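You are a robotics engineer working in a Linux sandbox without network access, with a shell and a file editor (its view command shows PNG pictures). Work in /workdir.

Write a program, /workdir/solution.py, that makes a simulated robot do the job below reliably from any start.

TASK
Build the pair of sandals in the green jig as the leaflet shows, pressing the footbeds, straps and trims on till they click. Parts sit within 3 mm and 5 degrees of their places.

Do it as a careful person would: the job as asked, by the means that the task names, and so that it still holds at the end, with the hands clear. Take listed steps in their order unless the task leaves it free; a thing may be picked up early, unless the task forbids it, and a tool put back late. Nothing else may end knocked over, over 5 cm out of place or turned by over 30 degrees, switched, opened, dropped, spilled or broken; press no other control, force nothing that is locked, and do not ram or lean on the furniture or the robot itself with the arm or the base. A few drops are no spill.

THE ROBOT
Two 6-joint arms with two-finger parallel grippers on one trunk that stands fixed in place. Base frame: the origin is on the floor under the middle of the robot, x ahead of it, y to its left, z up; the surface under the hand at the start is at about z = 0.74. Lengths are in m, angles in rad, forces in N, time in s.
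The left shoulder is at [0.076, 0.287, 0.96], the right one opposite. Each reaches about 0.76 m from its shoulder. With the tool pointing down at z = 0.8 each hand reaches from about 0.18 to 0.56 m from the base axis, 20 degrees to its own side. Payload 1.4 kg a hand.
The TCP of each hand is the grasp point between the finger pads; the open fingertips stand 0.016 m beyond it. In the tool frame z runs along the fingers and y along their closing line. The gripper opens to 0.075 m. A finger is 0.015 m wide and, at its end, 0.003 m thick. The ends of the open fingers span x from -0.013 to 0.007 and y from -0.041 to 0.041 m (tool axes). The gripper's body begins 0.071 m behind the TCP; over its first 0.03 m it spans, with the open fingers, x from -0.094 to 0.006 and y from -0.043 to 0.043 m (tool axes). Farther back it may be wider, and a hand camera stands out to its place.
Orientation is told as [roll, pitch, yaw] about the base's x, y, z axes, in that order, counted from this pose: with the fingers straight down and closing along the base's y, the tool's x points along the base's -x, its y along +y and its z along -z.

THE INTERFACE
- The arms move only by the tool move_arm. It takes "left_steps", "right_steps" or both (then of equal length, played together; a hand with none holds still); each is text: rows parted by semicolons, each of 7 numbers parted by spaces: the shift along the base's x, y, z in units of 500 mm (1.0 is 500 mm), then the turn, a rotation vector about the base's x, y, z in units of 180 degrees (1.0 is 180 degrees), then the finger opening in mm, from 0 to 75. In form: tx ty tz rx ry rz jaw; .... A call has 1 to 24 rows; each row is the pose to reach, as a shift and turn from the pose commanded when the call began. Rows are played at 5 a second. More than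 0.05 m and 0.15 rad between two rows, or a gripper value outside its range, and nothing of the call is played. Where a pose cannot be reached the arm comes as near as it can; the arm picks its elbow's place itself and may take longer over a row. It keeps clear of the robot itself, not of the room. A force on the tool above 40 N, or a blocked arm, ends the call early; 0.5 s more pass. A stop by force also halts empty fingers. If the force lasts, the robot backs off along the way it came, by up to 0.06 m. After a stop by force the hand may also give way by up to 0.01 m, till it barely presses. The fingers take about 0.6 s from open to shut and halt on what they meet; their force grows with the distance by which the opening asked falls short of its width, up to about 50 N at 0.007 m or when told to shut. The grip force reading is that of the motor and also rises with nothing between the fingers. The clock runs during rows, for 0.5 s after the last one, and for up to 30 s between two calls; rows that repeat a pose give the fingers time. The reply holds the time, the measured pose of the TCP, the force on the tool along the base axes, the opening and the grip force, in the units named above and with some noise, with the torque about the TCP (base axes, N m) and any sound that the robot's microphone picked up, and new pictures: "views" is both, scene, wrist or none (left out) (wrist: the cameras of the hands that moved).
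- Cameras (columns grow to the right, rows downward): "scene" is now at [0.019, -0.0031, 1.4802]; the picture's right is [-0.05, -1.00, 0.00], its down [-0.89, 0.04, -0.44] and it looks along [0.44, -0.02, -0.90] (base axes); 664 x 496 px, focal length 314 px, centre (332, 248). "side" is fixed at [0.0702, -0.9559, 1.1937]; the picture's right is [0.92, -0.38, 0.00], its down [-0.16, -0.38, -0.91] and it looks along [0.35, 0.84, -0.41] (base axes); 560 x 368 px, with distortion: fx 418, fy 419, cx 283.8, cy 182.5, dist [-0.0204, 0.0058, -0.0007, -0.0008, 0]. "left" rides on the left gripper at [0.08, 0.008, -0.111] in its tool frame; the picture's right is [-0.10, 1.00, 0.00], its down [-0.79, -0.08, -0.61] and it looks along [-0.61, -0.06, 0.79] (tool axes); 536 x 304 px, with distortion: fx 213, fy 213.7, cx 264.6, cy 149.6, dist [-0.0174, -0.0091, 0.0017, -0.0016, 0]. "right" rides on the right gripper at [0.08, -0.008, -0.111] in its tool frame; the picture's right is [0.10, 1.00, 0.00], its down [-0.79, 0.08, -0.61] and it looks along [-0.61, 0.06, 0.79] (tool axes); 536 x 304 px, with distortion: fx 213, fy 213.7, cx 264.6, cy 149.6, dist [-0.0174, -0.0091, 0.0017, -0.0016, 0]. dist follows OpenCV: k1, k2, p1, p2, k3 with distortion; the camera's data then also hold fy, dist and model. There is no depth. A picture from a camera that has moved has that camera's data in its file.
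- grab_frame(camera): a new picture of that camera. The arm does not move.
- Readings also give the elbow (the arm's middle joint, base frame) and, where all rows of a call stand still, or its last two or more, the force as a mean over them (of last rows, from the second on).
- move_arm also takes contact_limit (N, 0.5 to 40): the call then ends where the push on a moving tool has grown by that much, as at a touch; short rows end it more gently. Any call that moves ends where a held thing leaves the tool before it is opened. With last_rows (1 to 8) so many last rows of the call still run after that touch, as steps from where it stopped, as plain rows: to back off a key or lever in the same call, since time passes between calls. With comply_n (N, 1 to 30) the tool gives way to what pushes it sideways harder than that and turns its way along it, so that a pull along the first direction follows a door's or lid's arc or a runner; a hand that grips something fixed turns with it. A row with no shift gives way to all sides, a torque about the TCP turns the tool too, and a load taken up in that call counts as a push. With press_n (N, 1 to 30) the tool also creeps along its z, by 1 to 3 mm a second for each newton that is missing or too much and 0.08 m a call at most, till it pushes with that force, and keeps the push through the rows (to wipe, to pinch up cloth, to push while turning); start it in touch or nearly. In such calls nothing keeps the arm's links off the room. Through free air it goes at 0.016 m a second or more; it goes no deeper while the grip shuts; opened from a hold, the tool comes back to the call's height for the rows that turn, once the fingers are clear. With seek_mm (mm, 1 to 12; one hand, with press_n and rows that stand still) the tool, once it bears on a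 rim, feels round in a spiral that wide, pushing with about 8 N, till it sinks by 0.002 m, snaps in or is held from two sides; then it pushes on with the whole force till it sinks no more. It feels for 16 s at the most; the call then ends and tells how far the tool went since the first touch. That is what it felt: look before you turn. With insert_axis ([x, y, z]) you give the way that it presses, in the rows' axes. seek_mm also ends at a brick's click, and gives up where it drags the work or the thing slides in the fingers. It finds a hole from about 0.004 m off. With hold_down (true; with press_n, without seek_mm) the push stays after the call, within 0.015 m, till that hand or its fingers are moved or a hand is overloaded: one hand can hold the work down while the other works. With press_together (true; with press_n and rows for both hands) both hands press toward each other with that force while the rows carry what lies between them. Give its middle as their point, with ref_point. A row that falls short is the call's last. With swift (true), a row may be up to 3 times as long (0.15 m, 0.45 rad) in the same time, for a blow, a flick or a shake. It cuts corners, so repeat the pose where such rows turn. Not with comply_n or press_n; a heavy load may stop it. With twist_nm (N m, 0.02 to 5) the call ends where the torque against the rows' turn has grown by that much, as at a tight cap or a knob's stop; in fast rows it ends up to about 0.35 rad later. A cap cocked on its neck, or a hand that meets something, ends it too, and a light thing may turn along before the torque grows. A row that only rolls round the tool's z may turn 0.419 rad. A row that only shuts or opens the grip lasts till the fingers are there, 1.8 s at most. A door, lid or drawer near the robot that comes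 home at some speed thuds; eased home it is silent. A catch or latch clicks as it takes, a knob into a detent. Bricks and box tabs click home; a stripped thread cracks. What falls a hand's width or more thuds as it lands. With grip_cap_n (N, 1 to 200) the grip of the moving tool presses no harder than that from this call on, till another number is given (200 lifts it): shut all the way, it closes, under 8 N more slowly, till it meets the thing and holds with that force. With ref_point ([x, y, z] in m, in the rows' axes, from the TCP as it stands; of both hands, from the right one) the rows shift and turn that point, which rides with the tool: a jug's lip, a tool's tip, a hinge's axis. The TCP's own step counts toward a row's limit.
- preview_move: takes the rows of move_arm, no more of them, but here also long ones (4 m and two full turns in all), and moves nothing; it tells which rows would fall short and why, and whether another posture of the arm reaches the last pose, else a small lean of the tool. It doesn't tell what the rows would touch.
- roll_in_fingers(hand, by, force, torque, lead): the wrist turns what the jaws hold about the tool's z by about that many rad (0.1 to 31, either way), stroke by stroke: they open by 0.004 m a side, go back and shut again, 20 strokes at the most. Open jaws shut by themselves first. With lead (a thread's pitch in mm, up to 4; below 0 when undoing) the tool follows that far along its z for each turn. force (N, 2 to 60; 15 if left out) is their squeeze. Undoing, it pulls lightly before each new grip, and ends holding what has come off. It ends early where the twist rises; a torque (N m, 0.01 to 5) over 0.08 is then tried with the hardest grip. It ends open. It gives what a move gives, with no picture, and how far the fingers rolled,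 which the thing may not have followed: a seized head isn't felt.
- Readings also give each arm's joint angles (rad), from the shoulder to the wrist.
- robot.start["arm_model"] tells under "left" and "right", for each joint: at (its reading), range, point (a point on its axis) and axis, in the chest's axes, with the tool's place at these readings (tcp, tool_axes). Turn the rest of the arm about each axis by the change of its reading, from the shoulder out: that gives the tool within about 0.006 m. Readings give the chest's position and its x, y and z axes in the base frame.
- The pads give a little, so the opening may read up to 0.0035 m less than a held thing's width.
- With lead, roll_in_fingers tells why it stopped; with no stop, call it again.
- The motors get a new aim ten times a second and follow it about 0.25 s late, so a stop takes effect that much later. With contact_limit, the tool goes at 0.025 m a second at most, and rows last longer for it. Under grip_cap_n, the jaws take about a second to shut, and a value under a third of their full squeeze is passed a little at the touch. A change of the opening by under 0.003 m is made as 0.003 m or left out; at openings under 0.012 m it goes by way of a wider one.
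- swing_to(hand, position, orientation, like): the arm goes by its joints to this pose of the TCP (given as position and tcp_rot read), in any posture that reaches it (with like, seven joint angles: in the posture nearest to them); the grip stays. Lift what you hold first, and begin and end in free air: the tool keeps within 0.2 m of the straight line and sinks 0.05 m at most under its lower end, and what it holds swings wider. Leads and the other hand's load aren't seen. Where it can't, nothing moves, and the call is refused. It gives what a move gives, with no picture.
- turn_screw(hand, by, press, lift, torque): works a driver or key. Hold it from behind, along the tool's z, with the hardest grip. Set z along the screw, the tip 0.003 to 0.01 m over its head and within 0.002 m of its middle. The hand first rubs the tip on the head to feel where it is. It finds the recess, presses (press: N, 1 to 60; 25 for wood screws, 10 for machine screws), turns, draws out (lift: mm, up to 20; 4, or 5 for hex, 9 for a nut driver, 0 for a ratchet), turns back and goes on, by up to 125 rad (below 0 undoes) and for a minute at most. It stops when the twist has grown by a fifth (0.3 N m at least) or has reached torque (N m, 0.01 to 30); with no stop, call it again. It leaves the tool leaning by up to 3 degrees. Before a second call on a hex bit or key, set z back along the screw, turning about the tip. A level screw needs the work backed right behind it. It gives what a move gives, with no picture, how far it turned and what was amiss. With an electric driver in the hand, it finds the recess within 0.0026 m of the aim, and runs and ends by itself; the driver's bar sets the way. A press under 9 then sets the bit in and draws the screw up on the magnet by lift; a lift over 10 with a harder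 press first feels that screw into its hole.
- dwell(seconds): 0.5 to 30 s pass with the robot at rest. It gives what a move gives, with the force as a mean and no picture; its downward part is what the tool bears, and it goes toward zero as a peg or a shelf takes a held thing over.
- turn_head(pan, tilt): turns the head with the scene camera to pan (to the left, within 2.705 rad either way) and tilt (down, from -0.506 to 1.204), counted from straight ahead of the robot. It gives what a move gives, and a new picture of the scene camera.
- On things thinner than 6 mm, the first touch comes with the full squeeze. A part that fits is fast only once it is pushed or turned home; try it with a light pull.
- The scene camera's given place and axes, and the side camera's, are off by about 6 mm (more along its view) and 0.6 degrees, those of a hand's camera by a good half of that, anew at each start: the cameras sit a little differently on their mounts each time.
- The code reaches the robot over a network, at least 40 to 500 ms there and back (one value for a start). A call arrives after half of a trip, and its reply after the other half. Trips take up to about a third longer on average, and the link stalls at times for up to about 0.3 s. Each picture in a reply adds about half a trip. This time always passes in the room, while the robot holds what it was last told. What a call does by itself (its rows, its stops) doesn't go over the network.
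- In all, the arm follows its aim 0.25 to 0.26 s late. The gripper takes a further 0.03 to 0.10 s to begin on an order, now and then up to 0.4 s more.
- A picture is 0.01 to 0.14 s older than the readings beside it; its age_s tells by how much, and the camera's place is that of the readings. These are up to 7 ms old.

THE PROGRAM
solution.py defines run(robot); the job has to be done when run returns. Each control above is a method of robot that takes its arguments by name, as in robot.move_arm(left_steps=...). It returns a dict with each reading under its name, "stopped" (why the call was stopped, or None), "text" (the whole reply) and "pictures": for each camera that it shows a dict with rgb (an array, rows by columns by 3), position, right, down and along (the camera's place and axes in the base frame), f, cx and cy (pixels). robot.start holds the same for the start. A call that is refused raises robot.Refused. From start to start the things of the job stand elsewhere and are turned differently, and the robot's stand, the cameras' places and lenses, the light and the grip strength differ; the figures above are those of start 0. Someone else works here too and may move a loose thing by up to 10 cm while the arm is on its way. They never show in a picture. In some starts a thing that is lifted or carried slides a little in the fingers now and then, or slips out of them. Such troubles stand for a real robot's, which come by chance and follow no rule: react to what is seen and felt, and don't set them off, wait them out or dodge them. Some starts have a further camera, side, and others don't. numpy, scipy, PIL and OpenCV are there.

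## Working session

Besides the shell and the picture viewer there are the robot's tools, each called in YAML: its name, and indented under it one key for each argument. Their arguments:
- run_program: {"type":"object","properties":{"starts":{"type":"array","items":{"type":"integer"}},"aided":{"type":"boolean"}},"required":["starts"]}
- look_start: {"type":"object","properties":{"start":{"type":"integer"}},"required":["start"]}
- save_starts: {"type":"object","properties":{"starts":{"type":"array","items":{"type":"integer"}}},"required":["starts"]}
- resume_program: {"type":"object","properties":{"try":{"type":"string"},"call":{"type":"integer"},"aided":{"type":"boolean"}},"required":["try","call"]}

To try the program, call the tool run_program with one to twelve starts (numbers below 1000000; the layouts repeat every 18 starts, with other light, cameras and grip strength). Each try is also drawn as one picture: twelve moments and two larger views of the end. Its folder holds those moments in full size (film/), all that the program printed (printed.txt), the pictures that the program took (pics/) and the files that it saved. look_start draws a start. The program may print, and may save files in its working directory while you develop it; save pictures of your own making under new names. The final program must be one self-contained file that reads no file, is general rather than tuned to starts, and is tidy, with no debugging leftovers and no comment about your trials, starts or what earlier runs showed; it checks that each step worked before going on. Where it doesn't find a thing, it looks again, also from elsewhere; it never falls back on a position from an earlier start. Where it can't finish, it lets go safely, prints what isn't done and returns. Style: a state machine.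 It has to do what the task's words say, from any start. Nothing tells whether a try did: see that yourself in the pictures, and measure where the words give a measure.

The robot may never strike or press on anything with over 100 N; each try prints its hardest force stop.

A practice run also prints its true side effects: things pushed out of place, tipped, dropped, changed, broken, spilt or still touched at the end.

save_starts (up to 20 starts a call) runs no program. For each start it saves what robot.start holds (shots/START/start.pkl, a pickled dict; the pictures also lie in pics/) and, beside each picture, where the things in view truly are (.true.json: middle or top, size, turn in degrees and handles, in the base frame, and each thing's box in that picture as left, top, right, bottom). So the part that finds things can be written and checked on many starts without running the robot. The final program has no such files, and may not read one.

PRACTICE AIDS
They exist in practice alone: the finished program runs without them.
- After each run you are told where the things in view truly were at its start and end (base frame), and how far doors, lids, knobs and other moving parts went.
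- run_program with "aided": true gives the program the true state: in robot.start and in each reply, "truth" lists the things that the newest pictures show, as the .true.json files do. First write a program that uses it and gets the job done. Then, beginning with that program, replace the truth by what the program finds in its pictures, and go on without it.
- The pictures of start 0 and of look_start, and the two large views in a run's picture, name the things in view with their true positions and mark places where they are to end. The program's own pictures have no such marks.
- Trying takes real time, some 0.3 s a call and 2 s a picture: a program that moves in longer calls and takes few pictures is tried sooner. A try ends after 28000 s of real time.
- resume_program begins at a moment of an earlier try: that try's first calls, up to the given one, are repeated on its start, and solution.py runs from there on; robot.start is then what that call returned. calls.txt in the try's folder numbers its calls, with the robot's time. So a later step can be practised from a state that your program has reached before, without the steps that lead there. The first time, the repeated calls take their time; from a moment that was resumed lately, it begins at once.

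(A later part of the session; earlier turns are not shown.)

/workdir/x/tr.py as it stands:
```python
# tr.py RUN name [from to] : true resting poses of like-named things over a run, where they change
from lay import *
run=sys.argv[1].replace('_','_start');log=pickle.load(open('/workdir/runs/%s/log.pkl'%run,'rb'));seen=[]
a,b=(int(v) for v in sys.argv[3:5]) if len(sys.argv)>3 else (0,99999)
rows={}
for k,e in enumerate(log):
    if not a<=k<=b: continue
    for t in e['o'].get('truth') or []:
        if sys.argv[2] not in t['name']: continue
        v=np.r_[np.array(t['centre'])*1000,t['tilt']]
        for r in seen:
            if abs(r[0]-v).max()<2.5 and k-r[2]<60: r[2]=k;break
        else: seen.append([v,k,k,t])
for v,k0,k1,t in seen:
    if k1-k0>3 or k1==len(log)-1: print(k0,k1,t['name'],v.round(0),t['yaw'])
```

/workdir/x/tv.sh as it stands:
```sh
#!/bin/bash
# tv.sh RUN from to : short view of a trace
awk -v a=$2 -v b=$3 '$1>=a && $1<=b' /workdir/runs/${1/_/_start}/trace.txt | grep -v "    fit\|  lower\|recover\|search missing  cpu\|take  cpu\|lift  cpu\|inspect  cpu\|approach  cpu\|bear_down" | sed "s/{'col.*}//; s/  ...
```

run_program:
  starts: [174,175,176,177,178,179,180,181,182,183,184,191]
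  aided: true

```text
start 174: the program ran to its end; ended at 3553 s after 2033 calls; force stops 3, the hardest at 40 N; side effects: none; picture: runs/040_start174/film.png
truly, at the start (base frame, m): left outsole middle [0.37, 0.137, 0.757], turned -89.0 degrees; left cork platform middle [0.417, -0.353, 0.75], turned 97.0 degrees; right outsole middle [0.403, -0.229, 0.757], turned -88.0 degrees; right cork platform middle [0.453, 0.288, 0.75], turned 99.0 degrees; left footbed middle [0.419, 0.495, 0.745], turned 20.0 degrees; toe strap middle [0.267, 0.251, 0.752], turned 130.0 degrees; leather flower middle [0.179, 0.279, 0.745], turned 157.0 degrees; instep strap middle [0.198, 0.161, 0.753], turned 175.0 degrees; dress buckle middle [0.193, -0.149, 0.744], turned -30.0 degrees; ankle strap middle [0.232, 0.439, 0.751], turned 74.0 degrees; dome stud middle [0.245, 0.354, 0.746], turned -133.0 degrees; right footbed middle [0.357, -0.517, 0.745], turned 108.0 degrees; toe strap middle [0.213, -0.27, 0.752], turned 22.0 degrees; leather flower middle [0.208, -0.343, 0.745], turned -177.0 degrees; instep strap middle [0.182, -0.447, 0.753], turned 91.0 degrees; dress buckle middle [0.18, 0.012, 0.744], turned 141.0 degrees
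truly, at the end (base frame, m): left outsole middle [0.35, 0.028, 0.765], turned -90.0 degrees; left cork platform middle [0.35, 0.028, 0.767], turned -90.0 degrees; right outsole middle [0.349, -0.089, 0.765], turned -90.0 degrees; right cork platform middle [0.349, -0.089, 0.772], turned -90.0 degrees; left footbed middle [0.35, 0.028, 0.783], turned -90.0 degrees; toe strap middle [0.267, 0.251, 0.752], turned 130.0 degrees; leather flower middle [0.179, 0.279, 0.745], turned 157.0 degrees; instep strap middle [0.198, 0.161, 0.753], turned 175.0 degrees; dress buckle middle [0.248, -0.064, 0.762], turned -129.0 degrees; ankle strap middle [0.232, 0.439, 0.751], turned 74.0 degrees; dome stud middle [0.245, 0.354, 0.746], turned -133.0 degrees; right footbed middle [0.285, -0.453, 0.745], turned -168.0 degrees; toe strap middle [0.213, -0.27, 0.752], turned 22.0 degrees; leather flower middle [0.208, -0.343, 0.745], turned -177.0 degrees; instep strap middle [0.182, -0.447, 0.753], turned 91.0 degrees; dress buckle middle [0.315, 0.448, 0.744], turned 113.0 degrees
Setback: the cork does not sit in its place
Setback: the cork does not sit in its place
Setback: the right arm was stopped: stopped in row 7 (right hand): the force on the tool passed its limit at 40 N (the readings are from after the stop); the commanded pose is now the measured one
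Setback: the cork does not sit in its place
Setback: the cork does not go into its place in this grasp
Setback: the footbed does not go into its place in this grasp
Setback: there is no way to go on with the footbed
Setback: the footbed does not go into its place in this grasp
Setback: there is no way to go on with the footbed
Setback: the footbed does not go into its place in this grasp
Setback: the footbed does not go into its place in this grasp
Setback: there is no way to go on with the footbed
Setback: the right arm was stopped: stopped in row 4 (right hand): the force on the tool passed its limit at 40 N (the readings are from after the stop); the commanded pose is now the measured one
Setback: the footbed does not go into its place in this grasp
Setback: there is no way to go on with the footbed
Setback: the footbed does not go into its place in this grasp
Setback: the right arm was stopped: stopped in row 1 (right hand): the force on the tool passed its limit at 40 N (the readings are from after the stop); the commanded pose is now the measured one
Setback: the footbed does not go into its place in this grasp
Setback: there is no way to go on with the footbed
Setback: the footbed does not go into its place in this grasp
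Setback: there is no way to go on with the footbed
Setback: the footbed does not go into its place in this grasp
Setback: the left arm was stopped: it does not reach there
Setback: there is no way to go on with the footbed
Setback: the footbed does not go into its place in this grasp
Setback: there is no way to go on with the footbed
Setback: the footbed does not go into its place in this grasp
Setback: the right arm was stopped: it does not reach there
Setback: the footbed does not go into its place in this grasp
Setback: there is no way to go on with the footbed
Setback: the footbed does not go into its place in this grasp
Setback: there is no way to go on with the footbed
Setback: the footbed does not go into its place in this grasp
Not built in: right footbed, left toe, right toe, left instep, right instep, left ankle, right ankle, left flower, right flower, left buckle, right buckle, left dome, right dome

start 175: the program ran to its end; ended at 1303 s after 747 calls; force stops 0; side effects: none; picture: runs/040_start175/film.png
truly, at the start (base frame, m): left outsole middle [0.518, 0.225, 0.757], turned -90.0 degrees; left cork platform middle [0.519, -0.311, 0.75], turned -90.0 degrees; right outsole middle [0.518, -0.185, 0.757], turned -90.0 degrees; right cork platform middle [0.544, 0.348, 0.75], turned -88.0 degrees; left footbed middle [0.549, 0.488, 0.745], turned -86.0 degrees; toe strap middle [0.337, 0.361, 0.761], turned -121.0 degrees; leather flower middle [0.303, 0.143, 0.745], turned 83.0 degrees; instep strap middle [0.345, 0.268, 0.753], turned -8.0 degrees; dress buckle middle [0.313, 0.059, 0.744], turned -119.0 degrees; ankle strap middle [0.362, 0.474, 0.751], turned 34.0 degrees; dome stud middle [0.527, 0.153, 0.746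], turned 87.0 degrees; right footbed middle [0.518, -0.415, 0.745], turned -90.0 degrees; toe strap middle [0.336, -0.253, 0.752], turned 22.0 degrees; leather flower middle [0.325, -0.347, 0.745], turned -57.0 degrees; instep strap middle [0.339, -0.44, 0.753], turned 4.0 degrees; dress buckle middle [0.313, -0.125, 0.744], turned -115.0 degrees
truly, at the end (base frame, m): left outsole middle [0.499, 0.079, 0.765], turned -89.0 degrees; left cork platform middle [0.499, 0.079, 0.767], turned -89.0 degrees; right outsole middle [0.499, -0.038, 0.765], turned -90.0 degrees; right cork platform middle [0.498, -0.039, 0.767], turned -90.0 degrees; left footbed middle [0.499, 0.079, 0.783], turned -89.0 degrees; toe strap middle [0.57, 0.079, 0.801], turned -90.0 degrees; leather flower middle [0.57, 0.079, 0.823], turned 151.0 degrees; instep strap middle [0.525, 0.079, 0.809], turned 91.0 degrees; dress buckle middle [0.525, 0.079, 0.838], turned -89.0 degrees; ankle strap middle [0.447, 0.078, 0.818], turned 91.0 degrees; dome stud middle [0.447, 0.078, 0.858], turned 73.0 degrees; right footbed middle [0.499, -0.038, 0.783], turned -90.0 degrees; toe strap middle [0.57, -0.038, 0.801], turned -90.0 degrees; leather flower middle [0.57, -0.038, 0.823], turned -91.0 degrees; instep strap middle [0.525, -0.038, 0.809], turned -90.0 degrees; dress buckle middle [0.525, -0.038, 0.838], turned -90.0 degrees
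Both sandals are built.

start 176: the program ran to its end; ended at 1359 s after 824 calls; force stops 0; side effects: none; picture: runs/040_start176/film.png
truly, at the start (base frame, m): left outsole middle [0.445, 0.11, 0.757], turned -95.0 degrees; left cork platform middle [0.483, -0.406, 0.75], turned -87.0 degrees; right outsole middle [0.444, -0.283, 0.757], turned -96.0 degrees; right cork platform middle [0.605, 0.259, 0.75], turned 101.0 degrees; left footbed middle [0.484, 0.485, 0.745], turned -179.0 degrees; toe strap middle [0.225, 0.248, 0.752], turned -128.0 degrees; leather flower middle [0.322, 0.217, 0.745], turned -161.0 degrees; instep strap middle [0.211, 0.101, 0.753], turned -108.0 degrees; dress buckle middle [0.241, -0.122, 0.744], turned -78.0 degrees; ankle strap middle [0.282, 0.373, 0.751], turned -153.0 degrees; dome stud middle [0.284, 0.16, 0.746], turned 45.0 degrees; right footbed middle [0.562, -0.531, 0.745], turned -92.0 degrees; toe strap middle [0.262, -0.23, 0.752], turned -153.0 degrees; leather flower middle [0.197, -0.19, 0.745], turned -43.0 degrees; instep strap middle [0.333, -0.559, 0.753], turned -4.0 degrees; dress buckle middle [0.253, -0.333, 0.744], turned 95.0 degrees
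truly, at the end (base frame, m): left outsole middle [0.401, -0.023, 0.765], turned -90.0 degrees; left cork platform middle [0.401, -0.022, 0.767], turned -90.0 degrees; right outsole middle [0.399, -0.137, 0.765], turned -90.0 degrees; right cork platform middle [0.399, -0.137, 0.767], turned -90.0 degrees; left footbed middle [0.401, -0.023, 0.783], turned -90.0 degrees; toe strap middle [0.473, -0.023, 0.801], turned 90.0 degrees; leather flower middle [0.473, -0.023, 0.823], turned -150.0 degrees; instep strap middle [0.427, -0.023, 0.809], turned 90.0 degrees; dress buckle middle [0.427, -0.023, 0.838], turned 90.0 degrees; ankle strap middle [0.349, -0.023, 0.818], turned 90.0 degrees; dome stud middle [0.349, -0.023, 0.858], turned 106.0 degrees; right footbed middle [0.399, -0.137, 0.783], turned -90.0 degrees; toe strap middle [0.471, -0.136, 0.801], turned -89.0 degrees; leather flower middle [0.471, -0.136, 0.823], turned 30.0 degrees; instep strap middle [0.425, -0.137, 0.809], turned -90.0 degrees; dress buckle middle [0.425, -0.136, 0.838], turned -90.0 degrees
Setback: there is no way to go on with the flower
Both sandals are built.

start 177: the program ran to its end; ended at 1187 s after 733 calls; force stops 0; side effects: none; picture: runs/040_start177/film.png
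truly, at the start (base frame, m): left outsole middle [0.485, 0.216, 0.757], turned -90.0 degrees; left cork platform middle [0.522, -0.335, 0.75], turned -111.0 degrees; right outsole middle [0.494, -0.157, 0.757], turned -85.0 degrees; right cork platform middle [0.474, 0.334, 0.75], turned -85.0 degrees; left footbed middle [0.59, 0.478, 0.745], turned -91.0 degrees; toe strap middle [0.252, 0.238, 0.752], turned -97.0 degrees; leather flower middle [0.321, 0.235, 0.745], turned 60.0 degrees; instep strap middle [0.271, 0.504, 0.753], turned 102.0 degrees; dress buckle middle [0.328, 0.174, 0.744], turned 154.0 degrees; ankle strap middle [0.299, 0.361, 0.751], turned 72.0 degrees; dome stud middle [0.298, -0.057, 0.746], turned 77.0 degrees; right footbed middle [0.509, -0.496, 0.745], turned -90.0 degrees; toe strap middle [0.312, -0.174, 0.752], turned 70.0 degrees; leather flower middle [0.303, -0.267, 0.745], turned 108.0 degrees; instep strap middle [0.306, -0.382, 0.753], turned -144.0 degrees; dress buckle middle [0.25, -0.015, 0.744], turned 109.0 degrees
truly, at the end (base frame, m): left outsole middle [0.449, 0.078, 0.765], turned -90.0 degrees; left cork platform middle [0.449, 0.078, 0.767], turned -89.0 degrees; right outsole middle [0.45, -0.038, 0.765], turned -90.0 degrees; right cork platform middle [0.451, -0.037, 0.767], turned -90.0 degrees; left footbed middle [0.449, 0.078, 0.783], turned -89.0 degrees; toe strap middle [0.52, 0.078, 0.801], turned 91.0 degrees; leather flower middle [0.52, 0.078, 0.823], turned 32.0 degrees; instep strap middle [0.475, 0.077, 0.809], turned -89.0 degrees; dress buckle middle [0.475, 0.078, 0.838], turned 91.0 degrees; ankle strap middle [0.397, 0.076, 0.818], turned -89.0 degrees; dome stud middle [0.399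, -0.037, 0.858], turned 48.0 degrees; right footbed middle [0.45, -0.038, 0.783], turned -90.0 degrees; toe strap middle [0.522, -0.038, 0.801], turned 90.0 degrees; leather flower middle [0.522, -0.038, 0.823], turned -152.0 degrees; instep strap middle [0.476, -0.037, 0.809], turned 90.0 degrees; dress buckle middle [0.476, -0.038, 0.838], turned 89.0 degrees
Both sandals are built.

start 178: the program ran to its end; ended at 1410 s after 838 calls; force stops 0; side effects: none; picture: runs/040_start178/film.png
truly, at the start (base frame, m): left outsole middle [0.418, 0.175, 0.757], turned -90.0 degrees; left cork platform middle [0.418, -0.35, 0.75], turned -90.0 degrees; right outsole middle [0.442, -0.238, 0.757], turned -94.0 degrees; right cork platform middle [0.432, 0.286, 0.75], turned -92.0 degrees; left footbed middle [0.466, 0.481, 0.745], turned 154.0 degrees; toe strap middle [0.226, 0.262, 0.752], turned -62.0 degrees; leather flower middle [0.249, 0.149, 0.745], turned 157.0 degrees; instep strap middle [0.333, 0.488, 0.753], turned -86.0 degrees; dress buckle middle [0.203, -0.129, 0.744], turned 11.0 degrees; ankle strap middle [0.247, 0.367, 0.751], turned 73.0 degrees; dome stud middle [0.236, 0.09, 0.746], turned 109.0 degrees; right footbed middle [0.444, -0.455, 0.745], turned -91.0 degrees; toe strap middle [0.246, -0.214, 0.752], turned 18.0 degrees; leather flower middle [0.289, -0.465, 0.745], turned 176.0 degrees; instep strap middle [0.292, -0.569, 0.753], turned 89.0 degrees; dress buckle middle [0.199, -0.017, 0.744], turned 80.0 degrees
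truly, at the end (base frame, m): left outsole middle [0.4, 0.029, 0.765], turned -90.0 degrees; left cork platform middle [0.401, 0.029, 0.767], turned -90.0 degrees; right outsole middle [0.399, -0.087, 0.765], turned -90.0 degrees; right cork platform middle [0.4, -0.087, 0.767], turned -90.0 degrees; left footbed middle [0.4, 0.029, 0.783], turned -90.0 degrees; toe strap middle [0.472, 0.028, 0.801], turned 90.0 degrees; leather flower middle [0.472, 0.029, 0.823], turned -149.0 degrees; instep strap middle [0.426, 0.029, 0.809], turned 90.0 degrees; dress buckle middle [0.425, -0.087, 0.838], turned -90.0 degrees; ankle strap middle [0.349, 0.028, 0.818], turned 90.0 degrees; dome stud middle [0.348, -0.087, 0.858], turned -14.0 degrees; right footbed middle [0.399, -0.087, 0.783], turned -90.0 degrees; toe strap middle [0.471, -0.087, 0.801], turned -90.0 degrees; leather flower middle [0.471, -0.087, 0.823], turned -89.0 degrees; instep strap middle [0.425, -0.087, 0.809], turned -90.0 degrees; dress buckle middle [0.426, 0.028, 0.838], turned 90.0 degrees
Setback: there is no way to go on with the buckle
Setback: there is no way to go on with the buckle
Both sandals are built.

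start 179: the program ran to its end; ended at 591 s after 315 calls; force stops 0; side effects: none; picture: runs/040_start179/film.png
truly, at the start (base frame, m): left outsole middle [0.446, 0.232, 0.757], turned -84.0 degrees; left cork platform middle [0.451, -0.244, 0.75], turned -90.0 degrees; right outsole middle [0.416, -0.12, 0.757], turned -98.0 degrees; right cork platform middle [0.473, 0.373, 0.75], turned -90.0 degrees; left footbed middle [0.401, 0.56, 0.745], turned -89.0 degrees; toe strap middle [0.231, 0.567, 0.752], turned 172.0 degrees; leather flower middle [0.221, 0.477, 0.745], turned -131.0 degrees; instep strap middle [0.301, 0.376, 0.753], turned -76.0 degrees; dress buckle middle [0.209, 0.142, 0.744], turned 171.0 degrees; ankle strap middle [0.215, 0.217, 0.751], turned 110.0 degrees; dome stud middle [0.23, -0.036, 0.746], turned 0.0 degrees; right footbed middle [0.449, -0.397, 0.745], turned -97.0 degrees; toe strap middle [0.214, -0.363, 0.752], turned 76.0 degrees; leather flower middle [0.199, -0.255, 0.745], turned -15.0 degrees; instep strap middle [0.245, -0.482, 0.753], turned -2.0 degrees; dress buckle middle [0.214, -0.161, 0.744], turned -152.0 degrees
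truly, at the end (base frame, m): left outsole middle [0.399, 0.128, 0.765], turned -90.0 degrees; left cork platform middle [0.4, 0.128, 0.767], turned -90.0 degrees; right outsole middle [0.4, 0.011, 0.765], turned -90.0 degrees; right cork platform middle [0.4, 0.011, 0.767], turned -90.0 degrees; left footbed middle [0.399, 0.128, 0.783], turned -90.0 degrees; toe strap middle [0.471, 0.128, 0.801], turned 90.0 degrees; leather flower middle [0.221, 0.477, 0.745], turned -131.0 degrees; instep strap middle [0.301, 0.376, 0.753], turned -76.0 degrees; dress buckle middle [0.209, 0.142, 0.744], turned 171.0 degrees; ankle strap middle [0.215, 0.217, 0.751], turned 110.0 degrees; dome stud middle [0.23, -0.036, 0.746], turned 0.0 degrees; right footbed middle [0.4, 0.011, 0.783], turned -90.0 degrees; toe strap middle [0.214, -0.363, 0.752], turned 76.0 degrees; leather flower middle [0.199, -0.255, 0.745], turned -15.0 degrees; instep strap middle [0.245, -0.482, 0.753], turned -2.0 degrees; dress buckle middle [0.214, -0.161, 0.744], turned -152.0 degrees
Setback: the right arm was stopped: stopped in row 5 (right hand): the held thing left the tool; the commanded pose is now the measured one
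Setback: the footbed is not held as it should be
Setback: no toe is found within reach
Setback: no toe is found within reach
Setback: no toe is found within reach
Setback: no toe is found within reach
Setback: no toe is found within reach
Setback: no toe is found within reach
Not built in: right toe, left instep, right instep, left ankle, right ankle, left flower, right flower, left buckle, right buckle, left dome, right dome

start 180: the program ran to its end; ended at 1292 s after 786 calls; force stops 0; side effects: none; picture: runs/040_start180/film.png
truly, at the start (base frame, m): left outsole middle [0.492, 0.138, 0.757], turned -82.0 degrees; left cork platform middle [0.464, -0.336, 0.75], turned -108.0 degrees; right outsole middle [0.415, -0.197, 0.757], turned -93.0 degrees; right cork platform middle [0.471, 0.29, 0.75], turned -82.0 degrees; left footbed middle [0.499, 0.523, 0.745], turned -177.0 degrees; toe strap middle [0.292, 0.423, 0.752], turned 61.0 degrees; leather flower middle [0.288, 0.079, 0.745], turned 137.0 degrees; instep strap middle [0.309, 0.164, 0.753], turned -52.0 degrees; dress buckle middle [0.236, -0.057, 0.744], turned -48.0 degrees; ankle strap middle [0.227, 0.324, 0.751], turned -97.0 degrees; dome stud middle [0.23, -0.117, 0.746], turned 153.0 degrees; right footbed middle [0.639, -0.48, 0.745], turned -88.0 degrees; toe strap middle [0.279, 0.019, 0.752], turned 174.0 degrees; leather flower middle [0.25, -0.193, 0.745], turned -96.0 degrees; instep strap middle [0.269, -0.342, 0.753], turned 71.0 degrees; dress buckle middle [0.293, -0.115, 0.744], turned 89.0 degrees
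truly, at the end (base frame, m): left outsole middle [0.449, 0.029, 0.765], turned -90.0 degrees; left cork platform middle [0.448, 0.03, 0.767], turned -90.0 degrees; right outsole middle [0.449, -0.087, 0.765], turned -90.0 degrees; right cork platform middle [0.449, -0.088, 0.767], turned -90.0 degrees; left footbed middle [0.449, 0.029, 0.783], turned -90.0 degrees; toe strap middle [0.52, 0.029, 0.801], turned -90.0 degrees; leather flower middle [0.52, 0.029, 0.823], turned -149.0 degrees; instep strap middle [0.475, 0.028, 0.809], turned -90.0 degrees; dress buckle middle [0.475, 0.029, 0.838], turned -90.0 degrees; ankle strap middle [0.397, 0.029, 0.818], turned 90.0 degrees; dome stud middle [0.397, -0.087, 0.858], turned -12.0 degrees; right footbed middle [0.449, -0.087, 0.783], turned -90.0 degrees; toe strap middle [0.52, -0.087, 0.801], turned 90.0 degrees; leather flower middle [0.52, -0.087, 0.823], turned -150.0 degrees; instep strap middle [0.475, -0.087, 0.809], turned -90.0 degrees; dress buckle middle [0.475, -0.087, 0.838], turned 90.0 degrees
Both sandals are built.

start 181: the program ran to its end; ended at 1116 s after 694 calls; force stops 0; side effects: none; picture: runs/040_start181/film.png
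truly, at the start (base frame, m): left outsole middle [0.497, 0.187, 0.757], turned -85.0 degrees; left cork platform middle [0.518, -0.3, 0.75], turned -90.0 degrees; right outsole middle [0.526, -0.197, 0.757], turned -89.0 degrees; right cork platform middle [0.523, 0.336, 0.75], turned -91.0 degrees; left footbed middle [0.698, 0.496, 0.745], turned -86.0 degrees; toe strap middle [0.341, 0.326, 0.752], turned 31.0 degrees; leather flower middle [0.299, 0.124, 0.745], turned -70.0 degrees; instep strap middle [0.345, 0.244, 0.769], turned -90.0 degrees; dress buckle middle [0.282, 0.189, 0.744], turned 52.0 degrees; ankle strap middle [0.341, 0.516, 0.751], turned -71.0 degrees; dome stud middle [0.392, -0.119, 0.746], turned 112.0 degrees; right footbed middle [0.518, -0.415, 0.745], turned -90.0 degrees; toe strap middle [0.353, -0.255, 0.752], turned -90.0 degrees; leather flower middle [0.325, -0.055, 0.745], turned -169.0 degrees; instep strap middle [0.388, -0.533, 0.753], turned 25.0 degrees; dress buckle middle [0.333, 0.013, 0.744], turned -118.0 degrees
truly, at the end (base frame, m): left outsole middle [0.499, 0.078, 0.765], turned -90.0 degrees; left cork platform middle [0.5, 0.078, 0.767], turned -90.0 degrees; right outsole middle [0.5, -0.038, 0.765], turned -90.0 degrees; right cork platform middle [0.5, -0.037, 0.767], turned -90.0 degrees; left footbed middle [0.499, 0.078, 0.783], turned -90.0 degrees; toe strap middle [0.571, 0.078, 0.801], turned 90.0 degrees; leather flower middle [0.571, 0.078, 0.823], turned -149.0 degrees; instep strap middle [0.525, 0.077, 0.809], turned -90.0 degrees; dress buckle middle [0.525, 0.078, 0.838], turned 90.0 degrees; ankle strap middle [0.448, 0.077, 0.818], turned -90.0 degrees; dome stud middle [0.448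, 0.078, 0.858], turned 127.0 degrees; right footbed middle [0.5, -0.038, 0.783], turned -90.0 degrees; toe strap middle [0.571, -0.037, 0.801], turned -90.0 degrees; leather flower middle [0.571, -0.037, 0.823], turned -90.0 degrees; instep strap middle [0.525, -0.038, 0.809], turned -90.0 degrees; dress buckle middle [0.525, -0.037, 0.838], turned -91.0 degrees
Both sandals are built.

start 182: the program ran to its end; ended at 1150 s after 796 calls; force stops 0; side effects: none; picture: runs/040_start182/film.png
truly, at the start (base frame, m): left outsole middle [0.509, 0.184, 0.757], turned 85.0 degrees; left cork platform middle [0.467, -0.288, 0.75], turned -88.0 degrees; right outsole middle [0.449, -0.164, 0.757], turned -98.0 degrees; right cork platform middle [0.609, 0.328, 0.75], turned -86.0 degrees; left footbed middle [0.529, 0.529, 0.745], turned 25.0 degrees; toe strap middle [0.37, 0.467, 0.752], turned 107.0 degrees; leather flower middle [0.423, 0.293, 0.745], turned -33.0 degrees; instep strap middle [0.311, 0.307, 0.753], turned 160.0 degrees; dress buckle middle [0.301, 0.181, 0.744], turned -95.0 degrees; ankle strap middle [0.277, 0.525, 0.751], turned 107.0 degrees; dome stud middle [0.381, 0.384, 0.746], turned -15.0 degrees; right footbed middle [0.531, -0.45, 0.745], turned -88.0 degrees; toe strap middle [0.264, -0.24, 0.761], turned -63.0 degrees; leather flower middle [0.284, -0.124, 0.745], turned 108.0 degrees; instep strap middle [0.363, -0.488, 0.753], turned -177.0 degrees; dress buckle middle [0.266, -0.025, 0.744], turned 119.0 degrees
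truly, at the end (base frame, m): left outsole middle [0.449, 0.078, 0.765], turned -90.0 degrees; left cork platform middle [0.449, 0.078, 0.767], turned -90.0 degrees; right outsole middle [0.45, -0.039, 0.765], turned -90.0 degrees; right cork platform middle [0.45, -0.038, 0.767], turned -90.0 degrees; left footbed middle [0.449, 0.078, 0.783], turned -90.0 degrees; toe strap middle [0.521, 0.077, 0.801], turned -91.0 degrees; leather flower middle [0.521, 0.077, 0.823], turned 30.0 degrees; instep strap middle [0.475, 0.077, 0.809], turned -90.0 degrees; dress buckle middle [0.475, 0.077, 0.838], turned -90.0 degrees; ankle strap middle [0.397, 0.077, 0.818], turned -91.0 degrees; dome stud middle [0.397, 0.077, 0.858], turned -133.0 degrees; right footbed middle [0.45, -0.039, 0.783], turned -90.0 degrees; toe strap middle [0.522, -0.038, 0.801], turned -89.0 degrees; leather flower middle [0.522, -0.038, 0.823], turned 90.0 degrees; instep strap middle [0.476, -0.038, 0.809], turned 90.0 degrees; dress buckle middle [0.476, -0.038, 0.838], turned 90.0 degrees
Both sandals are built.

start 183: the program ran to its end; ended at 1136 s after 731 calls; force stops 0; side effects: none; picture: runs/040_start183/film.png
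truly, at the start (base frame, m): left outsole middle [0.447, 0.193, 0.757], turned -79.0 degrees; left cork platform middle [0.468, -0.3, 0.75], turned -90.0 degrees; right outsole middle [0.457, -0.181, 0.757], turned -88.0 degrees; right cork platform middle [0.52, 0.337, 0.75], turned -86.0 degrees; left footbed middle [0.567, 0.485, 0.745], turned -76.0 degrees; toe strap middle [0.269, 0.359, 0.752], turned -57.0 degrees; leather flower middle [0.353, 0.355, 0.745], turned 125.0 degrees; instep strap middle [0.295, 0.244, 0.769], turned -90.0 degrees; dress buckle middle [0.251, 0.257, 0.744], turned 88.0 degrees; ankle strap middle [0.262, 0.515, 0.751], turned -52.0 degrees; dome stud middle [0.278, 0.043, 0.746], turned -61.0 degrees; right footbed middle [0.567, -0.418, 0.745], turned -97.0 degrees; toe strap middle [0.269, -0.173, 0.752], turned -64.0 degrees; leather flower middle [0.313, -0.363, 0.745], turned 131.0 degrees; instep strap middle [0.375, -0.522, 0.753], turned 178.0 degrees; dress buckle middle [0.267, 0.148, 0.744], turned -23.0 degrees
truly, at the end (base frame, m): left outsole middle [0.449, 0.077, 0.765], turned -90.0 degrees; left cork platform middle [0.449, 0.077, 0.767], turned -90.0 degrees; right outsole middle [0.451, -0.039, 0.765], turned -90.0 degrees; right cork platform middle [0.451, -0.039, 0.767], turned -90.0 degrees; left footbed middle [0.449, 0.077, 0.783], turned -90.0 degrees; toe strap middle [0.52, 0.077, 0.801], turned -90.0 degrees; leather flower middle [0.52, 0.076, 0.823], turned 150.0 degrees; instep strap middle [0.475, 0.076, 0.809], turned -90.0 degrees; dress buckle middle [0.475, 0.077, 0.838], turned -90.0 degrees; ankle strap middle [0.397, 0.076, 0.818], turned -90.0 degrees; dome stud middle [0.397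, 0.077, 0.858], turned 14.0 degrees; right footbed middle [0.451, -0.039, 0.783], turned -90.0 degrees; toe strap middle [0.523, -0.038, 0.801], turned -90.0 degrees; leather flower middle [0.523, -0.038, 0.823], turned 90.0 degrees; instep strap middle [0.477, -0.039, 0.809], turned -90.0 degrees; dress buckle middle [0.477, -0.038, 0.838], turned -90.0 degrees
Setback: the instep is not where it was seen
Both sandals are built.

start 184: the program ran to its end; ended at 1378 s after 839 calls; force stops 0; side effects: none; picture: runs/040_start184/film.png
truly, at the start (base frame, m): left outsole middle [0.6, 0.278, 0.757], turned 82.0 degrees; left cork platform middle [0.571, -0.251, 0.75], turned -91.0 degrees; right outsole middle [0.576, -0.116, 0.757], turned 92.0 degrees; right cork platform middle [0.657, 0.4, 0.75], turned 91.0 degrees; left footbed middle [0.558, 0.505, 0.745], turned -90.0 degrees; toe strap middle [0.399, 0.225, 0.752], turned -112.0 degrees; leather flower middle [0.392, 0.456, 0.745], turned -68.0 degrees; instep strap middle [0.373, 0.327, 0.753], turned -107.0 degrees; dress buckle middle [0.457, 0.389, 0.744], turned 59.0 degrees; ankle strap middle [0.602, 0.633, 0.751], turned -136.0 degrees; dome stud middle [0.382, 0.049, 0.746], turned -11.0 degrees; right footbed middle [0.568, -0.365, 0.745], turned -90.0 degrees; toe strap middle [0.377, -0.204, 0.752], turned -59.0 degrees; leather flower middle [0.407, -0.113, 0.745], turned -147.0 degrees; instep strap middle [0.451, -0.457, 0.753], turned 123.0 degrees; dress buckle middle [0.334, 0.047, 0.744], turned 179.0 degrees
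truly, at the end (base frame, m): left outsole middle [0.549, 0.129, 0.765], turned -89.0 degrees; left cork platform middle [0.55, 0.128, 0.767], turned -89.0 degrees; right outsole middle [0.549, 0.011, 0.765], turned -90.0 degrees; right cork platform middle [0.549, 0.011, 0.767], turned -90.0 degrees; left footbed middle [0.549, 0.129, 0.783], turned -89.0 degrees; toe strap middle [0.621, 0.129, 0.801], turned -89.0 degrees; leather flower middle [0.621, 0.129, 0.823], turned 151.0 degrees; instep strap middle [0.575, 0.129, 0.809], turned 91.0 degrees; dress buckle middle [0.575, 0.129, 0.838], turned 91.0 degrees; ankle strap middle [0.498, 0.127, 0.818], turned -89.0 degrees; dome stud middle [0.498, 0.127, 0.858], turned 49.0 degrees; right footbed middle [0.549, 0.011, 0.783], turned -90.0 degrees; toe strap middle [0.62, 0.011, 0.801], turned -90.0 degrees; leather flower middle [0.62, 0.011, 0.823], turned -90.0 degrees; instep strap middle [0.575, 0.011, 0.809], turned -90.0 degrees; dress buckle middle [0.575, 0.012, 0.838], turned -91.0 degrees
Setback: the outsole does not go into its place in this grasp
Setback: the buckle is not where it was seen
Both sandals are built.

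start 191: the program ran to its end; ended at 1790 s after 884 calls; force stops 0; side effects: none; picture: runs/040_start191/film.png
truly, at the start (base frame, m): left outsole middle [0.568, 0.175, 0.757], turned -90.0 degrees; left cork platform middle [0.55, -0.335, 0.75], turned -93.0 degrees; right outsole middle [0.551, -0.216, 0.757], turned -89.0 degrees; right cork platform middle [0.607, 0.286, 0.75], turned 93.0 degrees; left footbed middle [0.627, 0.485, 0.745], turned -155.0 degrees; toe strap middle [0.36, 0.439, 0.752], turned 168.0 degrees; leather flower middle [0.401, 0.08, 0.745], turned -70.0 degrees; instep strap middle [0.347, 0.219, 0.753], turned -87.0 degrees; dress buckle middle [0.41, 0.184, 0.744], turned -143.0 degrees; ankle strap middle [0.461, 0.419, 0.751], turned -57.0 degrees; dome stud middle [0.341, -0.144, 0.746], turned 134.0 degrees; right footbed middle [0.614, -0.498, 0.745], turned -94.0 degrees; toe strap middle [0.393, -0.24, 0.752], turned -87.0 degrees; leather flower middle [0.35, -0.046, 0.745], turned 105.0 degrees; instep strap middle [0.371, -0.365, 0.753], turned 18.0 degrees; dress buckle middle [0.343, 0.007, 0.744], turned 8.0 degrees
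truly, at the end (base frame, m): left outsole middle [0.549, 0.028, 0.765], turned -90.0 degrees; left cork platform middle [0.549, 0.028, 0.767], turned -91.0 degrees; right outsole middle [0.549, -0.09, 0.765], turned -90.0 degrees; right cork platform middle [0.549, -0.09, 0.767], turned -90.0 degrees; left footbed middle [0.549, 0.028, 0.783], turned -91.0 degrees; toe strap middle [0.62, 0.027, 0.801], turned 89.0 degrees; leather flower middle [0.62, 0.027, 0.823], turned -91.0 degrees; instep strap middle [0.575, 0.027, 0.809], turned -91.0 degrees; dress buckle middle [0.575, 0.028, 0.838], turned -90.0 degrees; ankle strap middle [0.497, 0.029, 0.818], turned 90.0 degrees; dome stud middle [0.497, 0.028, 0.858], turned 117.0 degrees; right footbed middle [0.549, -0.09, 0.783], turned -90.0 degrees; toe strap middle [0.62, -0.089, 0.801], turned -90.0 degrees; leather flower middle [0.62, -0.089, 0.823], turned 30.0 degrees; instep strap middle [0.575, -0.089, 0.809], turned 90.0 degrees; dress buckle middle [0.575, -0.089, 0.838], turned -91.0 degrees
Setback: the right arm was stopped: stopped in row 7 (right hand): the held thing left the tool; the commanded pose is now the measured one
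Setback: the footbed is not held as it should be
Setback: the ankle is not where it was seen
Both sandals are built.
```

```bash
cd /workdir/x; python3 tr.py 040_174 buckle 0 330; ./tv.sh 040_174 30 260 | grep "choose\|!!\|verify\|rest\|search" | head -40; echo; ./tv.sh 040_179 20 330 | grep "choose\|!!\|search" | tail -22
```

```text
0 71 dress buckle [ 193. -149.  744.    0.] -30.0
0 53 dress buckle [180.  12. 744.   0.] 141.0
59 330 dress buckle [315. 448. 745.   0.] 113.0
78 158 dress buckle [ 286. -252.  753.    0.] -123.0
164 185 dress buckle [259. -65. 773.   0.] -126.0
166 186 dress buckle [260. -64. 769.   1.] -125.0
180 271 dress buckle [260. -64. 762.   1.] -125.0
272 330 dress buckle [258. -67. 760.   0.] -127.0
 39 search missing flower buckle dome
 42 choose EARLY w 38 buckle side 1 arm 1 at [182.3 12.3 744.2] tilt 30
 55 inspect rest w=42.5
 61 rest 
 61 choose EARLY w 38 buckle side -1 arm -1 at [ 198.5 -149.2 744.2] tilt 22
 73 inspect rest w=42.6
 79 rest 
 79 choose EARLY w 16 dome side -1 arm -1 at [171. -60.2 746. ] tilt 30
 91 inspect rest w=14.6
 97 rest 
 97 choose w 8 outsole side 1 arm 1 at [373.4 140.2 757.5] tilt 0
 123 verify [ 0. -0. -0.1 -17. 1.3 -0. ]
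 125 search missing outsole
 127 search missing outsole
 130 search missing buckle
 132 search missing buckle
 135 search missing buckle
 138 search missing buckle
 141 search missing buckle
 143 search missing buckle
 146 search missing buckle
 149 search missing buckle
 149 search missing buckle
 149 choose w 8 outsole side -1 arm -1 at [ 386. -271.3 757.5] tilt 0
 192 verify [ 0. 0. -0.5 16.8 4. -0. ]
 192 search missing buckle
 192 choose w 56 cork side -1 arm 1 at [452.9 283.8 750. ] tilt 0
 204 inspect rest w=55.8
 210 rest 
 210 choose w 56 cork side -1 arm 1 at [355.8 273.5 750. ] tilt 10
 236 !! verify the cork does not sit in its place
 236 verify [-0.2 -0.1 4.5 21.1 42.6 3.4]
 236 search missing buckle
 236 choose STRAY w 56 cork side -1 arm -1 at [355.9 -86.7 771.5] tilt 3

 64 choose w 8 outsole side -1 arm -1 at [ 429. -113.5 757.5] tilt 0
 103 choose w 56 cork side -1 arm 1 at [465.1 392.2 750. ] tilt 0
 129 choose w 56 cork side 1 arm -1 at [ 472.3 -225.9 750. ] tilt 29
 156 choose w 56 footbed side -1 arm -1 at [ 482.1 -383.3 745.4] tilt 10
 167 !! bring the right arm was stopped: stopped in row 5 (right hand): the held thing left the tool; the commanded pose is now th
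 171 !! inspect the footbed is not held as it should be
 173 choose w 56 footbed side -1 arm -1 at [ 485.6 -326. 745.4] tilt 0
 204 choose w 56 footbed side 1 arm 1 at [383. 580.8 745.4] tilt 10
 247 choose w 65 toe side 1 arm 1 at [215.5 568. 752.1] tilt 27
 264 choose w 3 toe side 1 arm -1 at [ 412.4 -106.2 752. ] tilt 0
 310 !! choose no toe is found within reach
 310 choose 
 311 !! choose no toe is found within reach
 311 choose 
 312 !! choose no toe is found within reach
 312 choose 
 313 !! choose no toe is found within reach
 313 choose 
 314 !! choose no toe is found within reach
 314 choose 
 315 !! choose no toe is found within reach
 315 choose 
```

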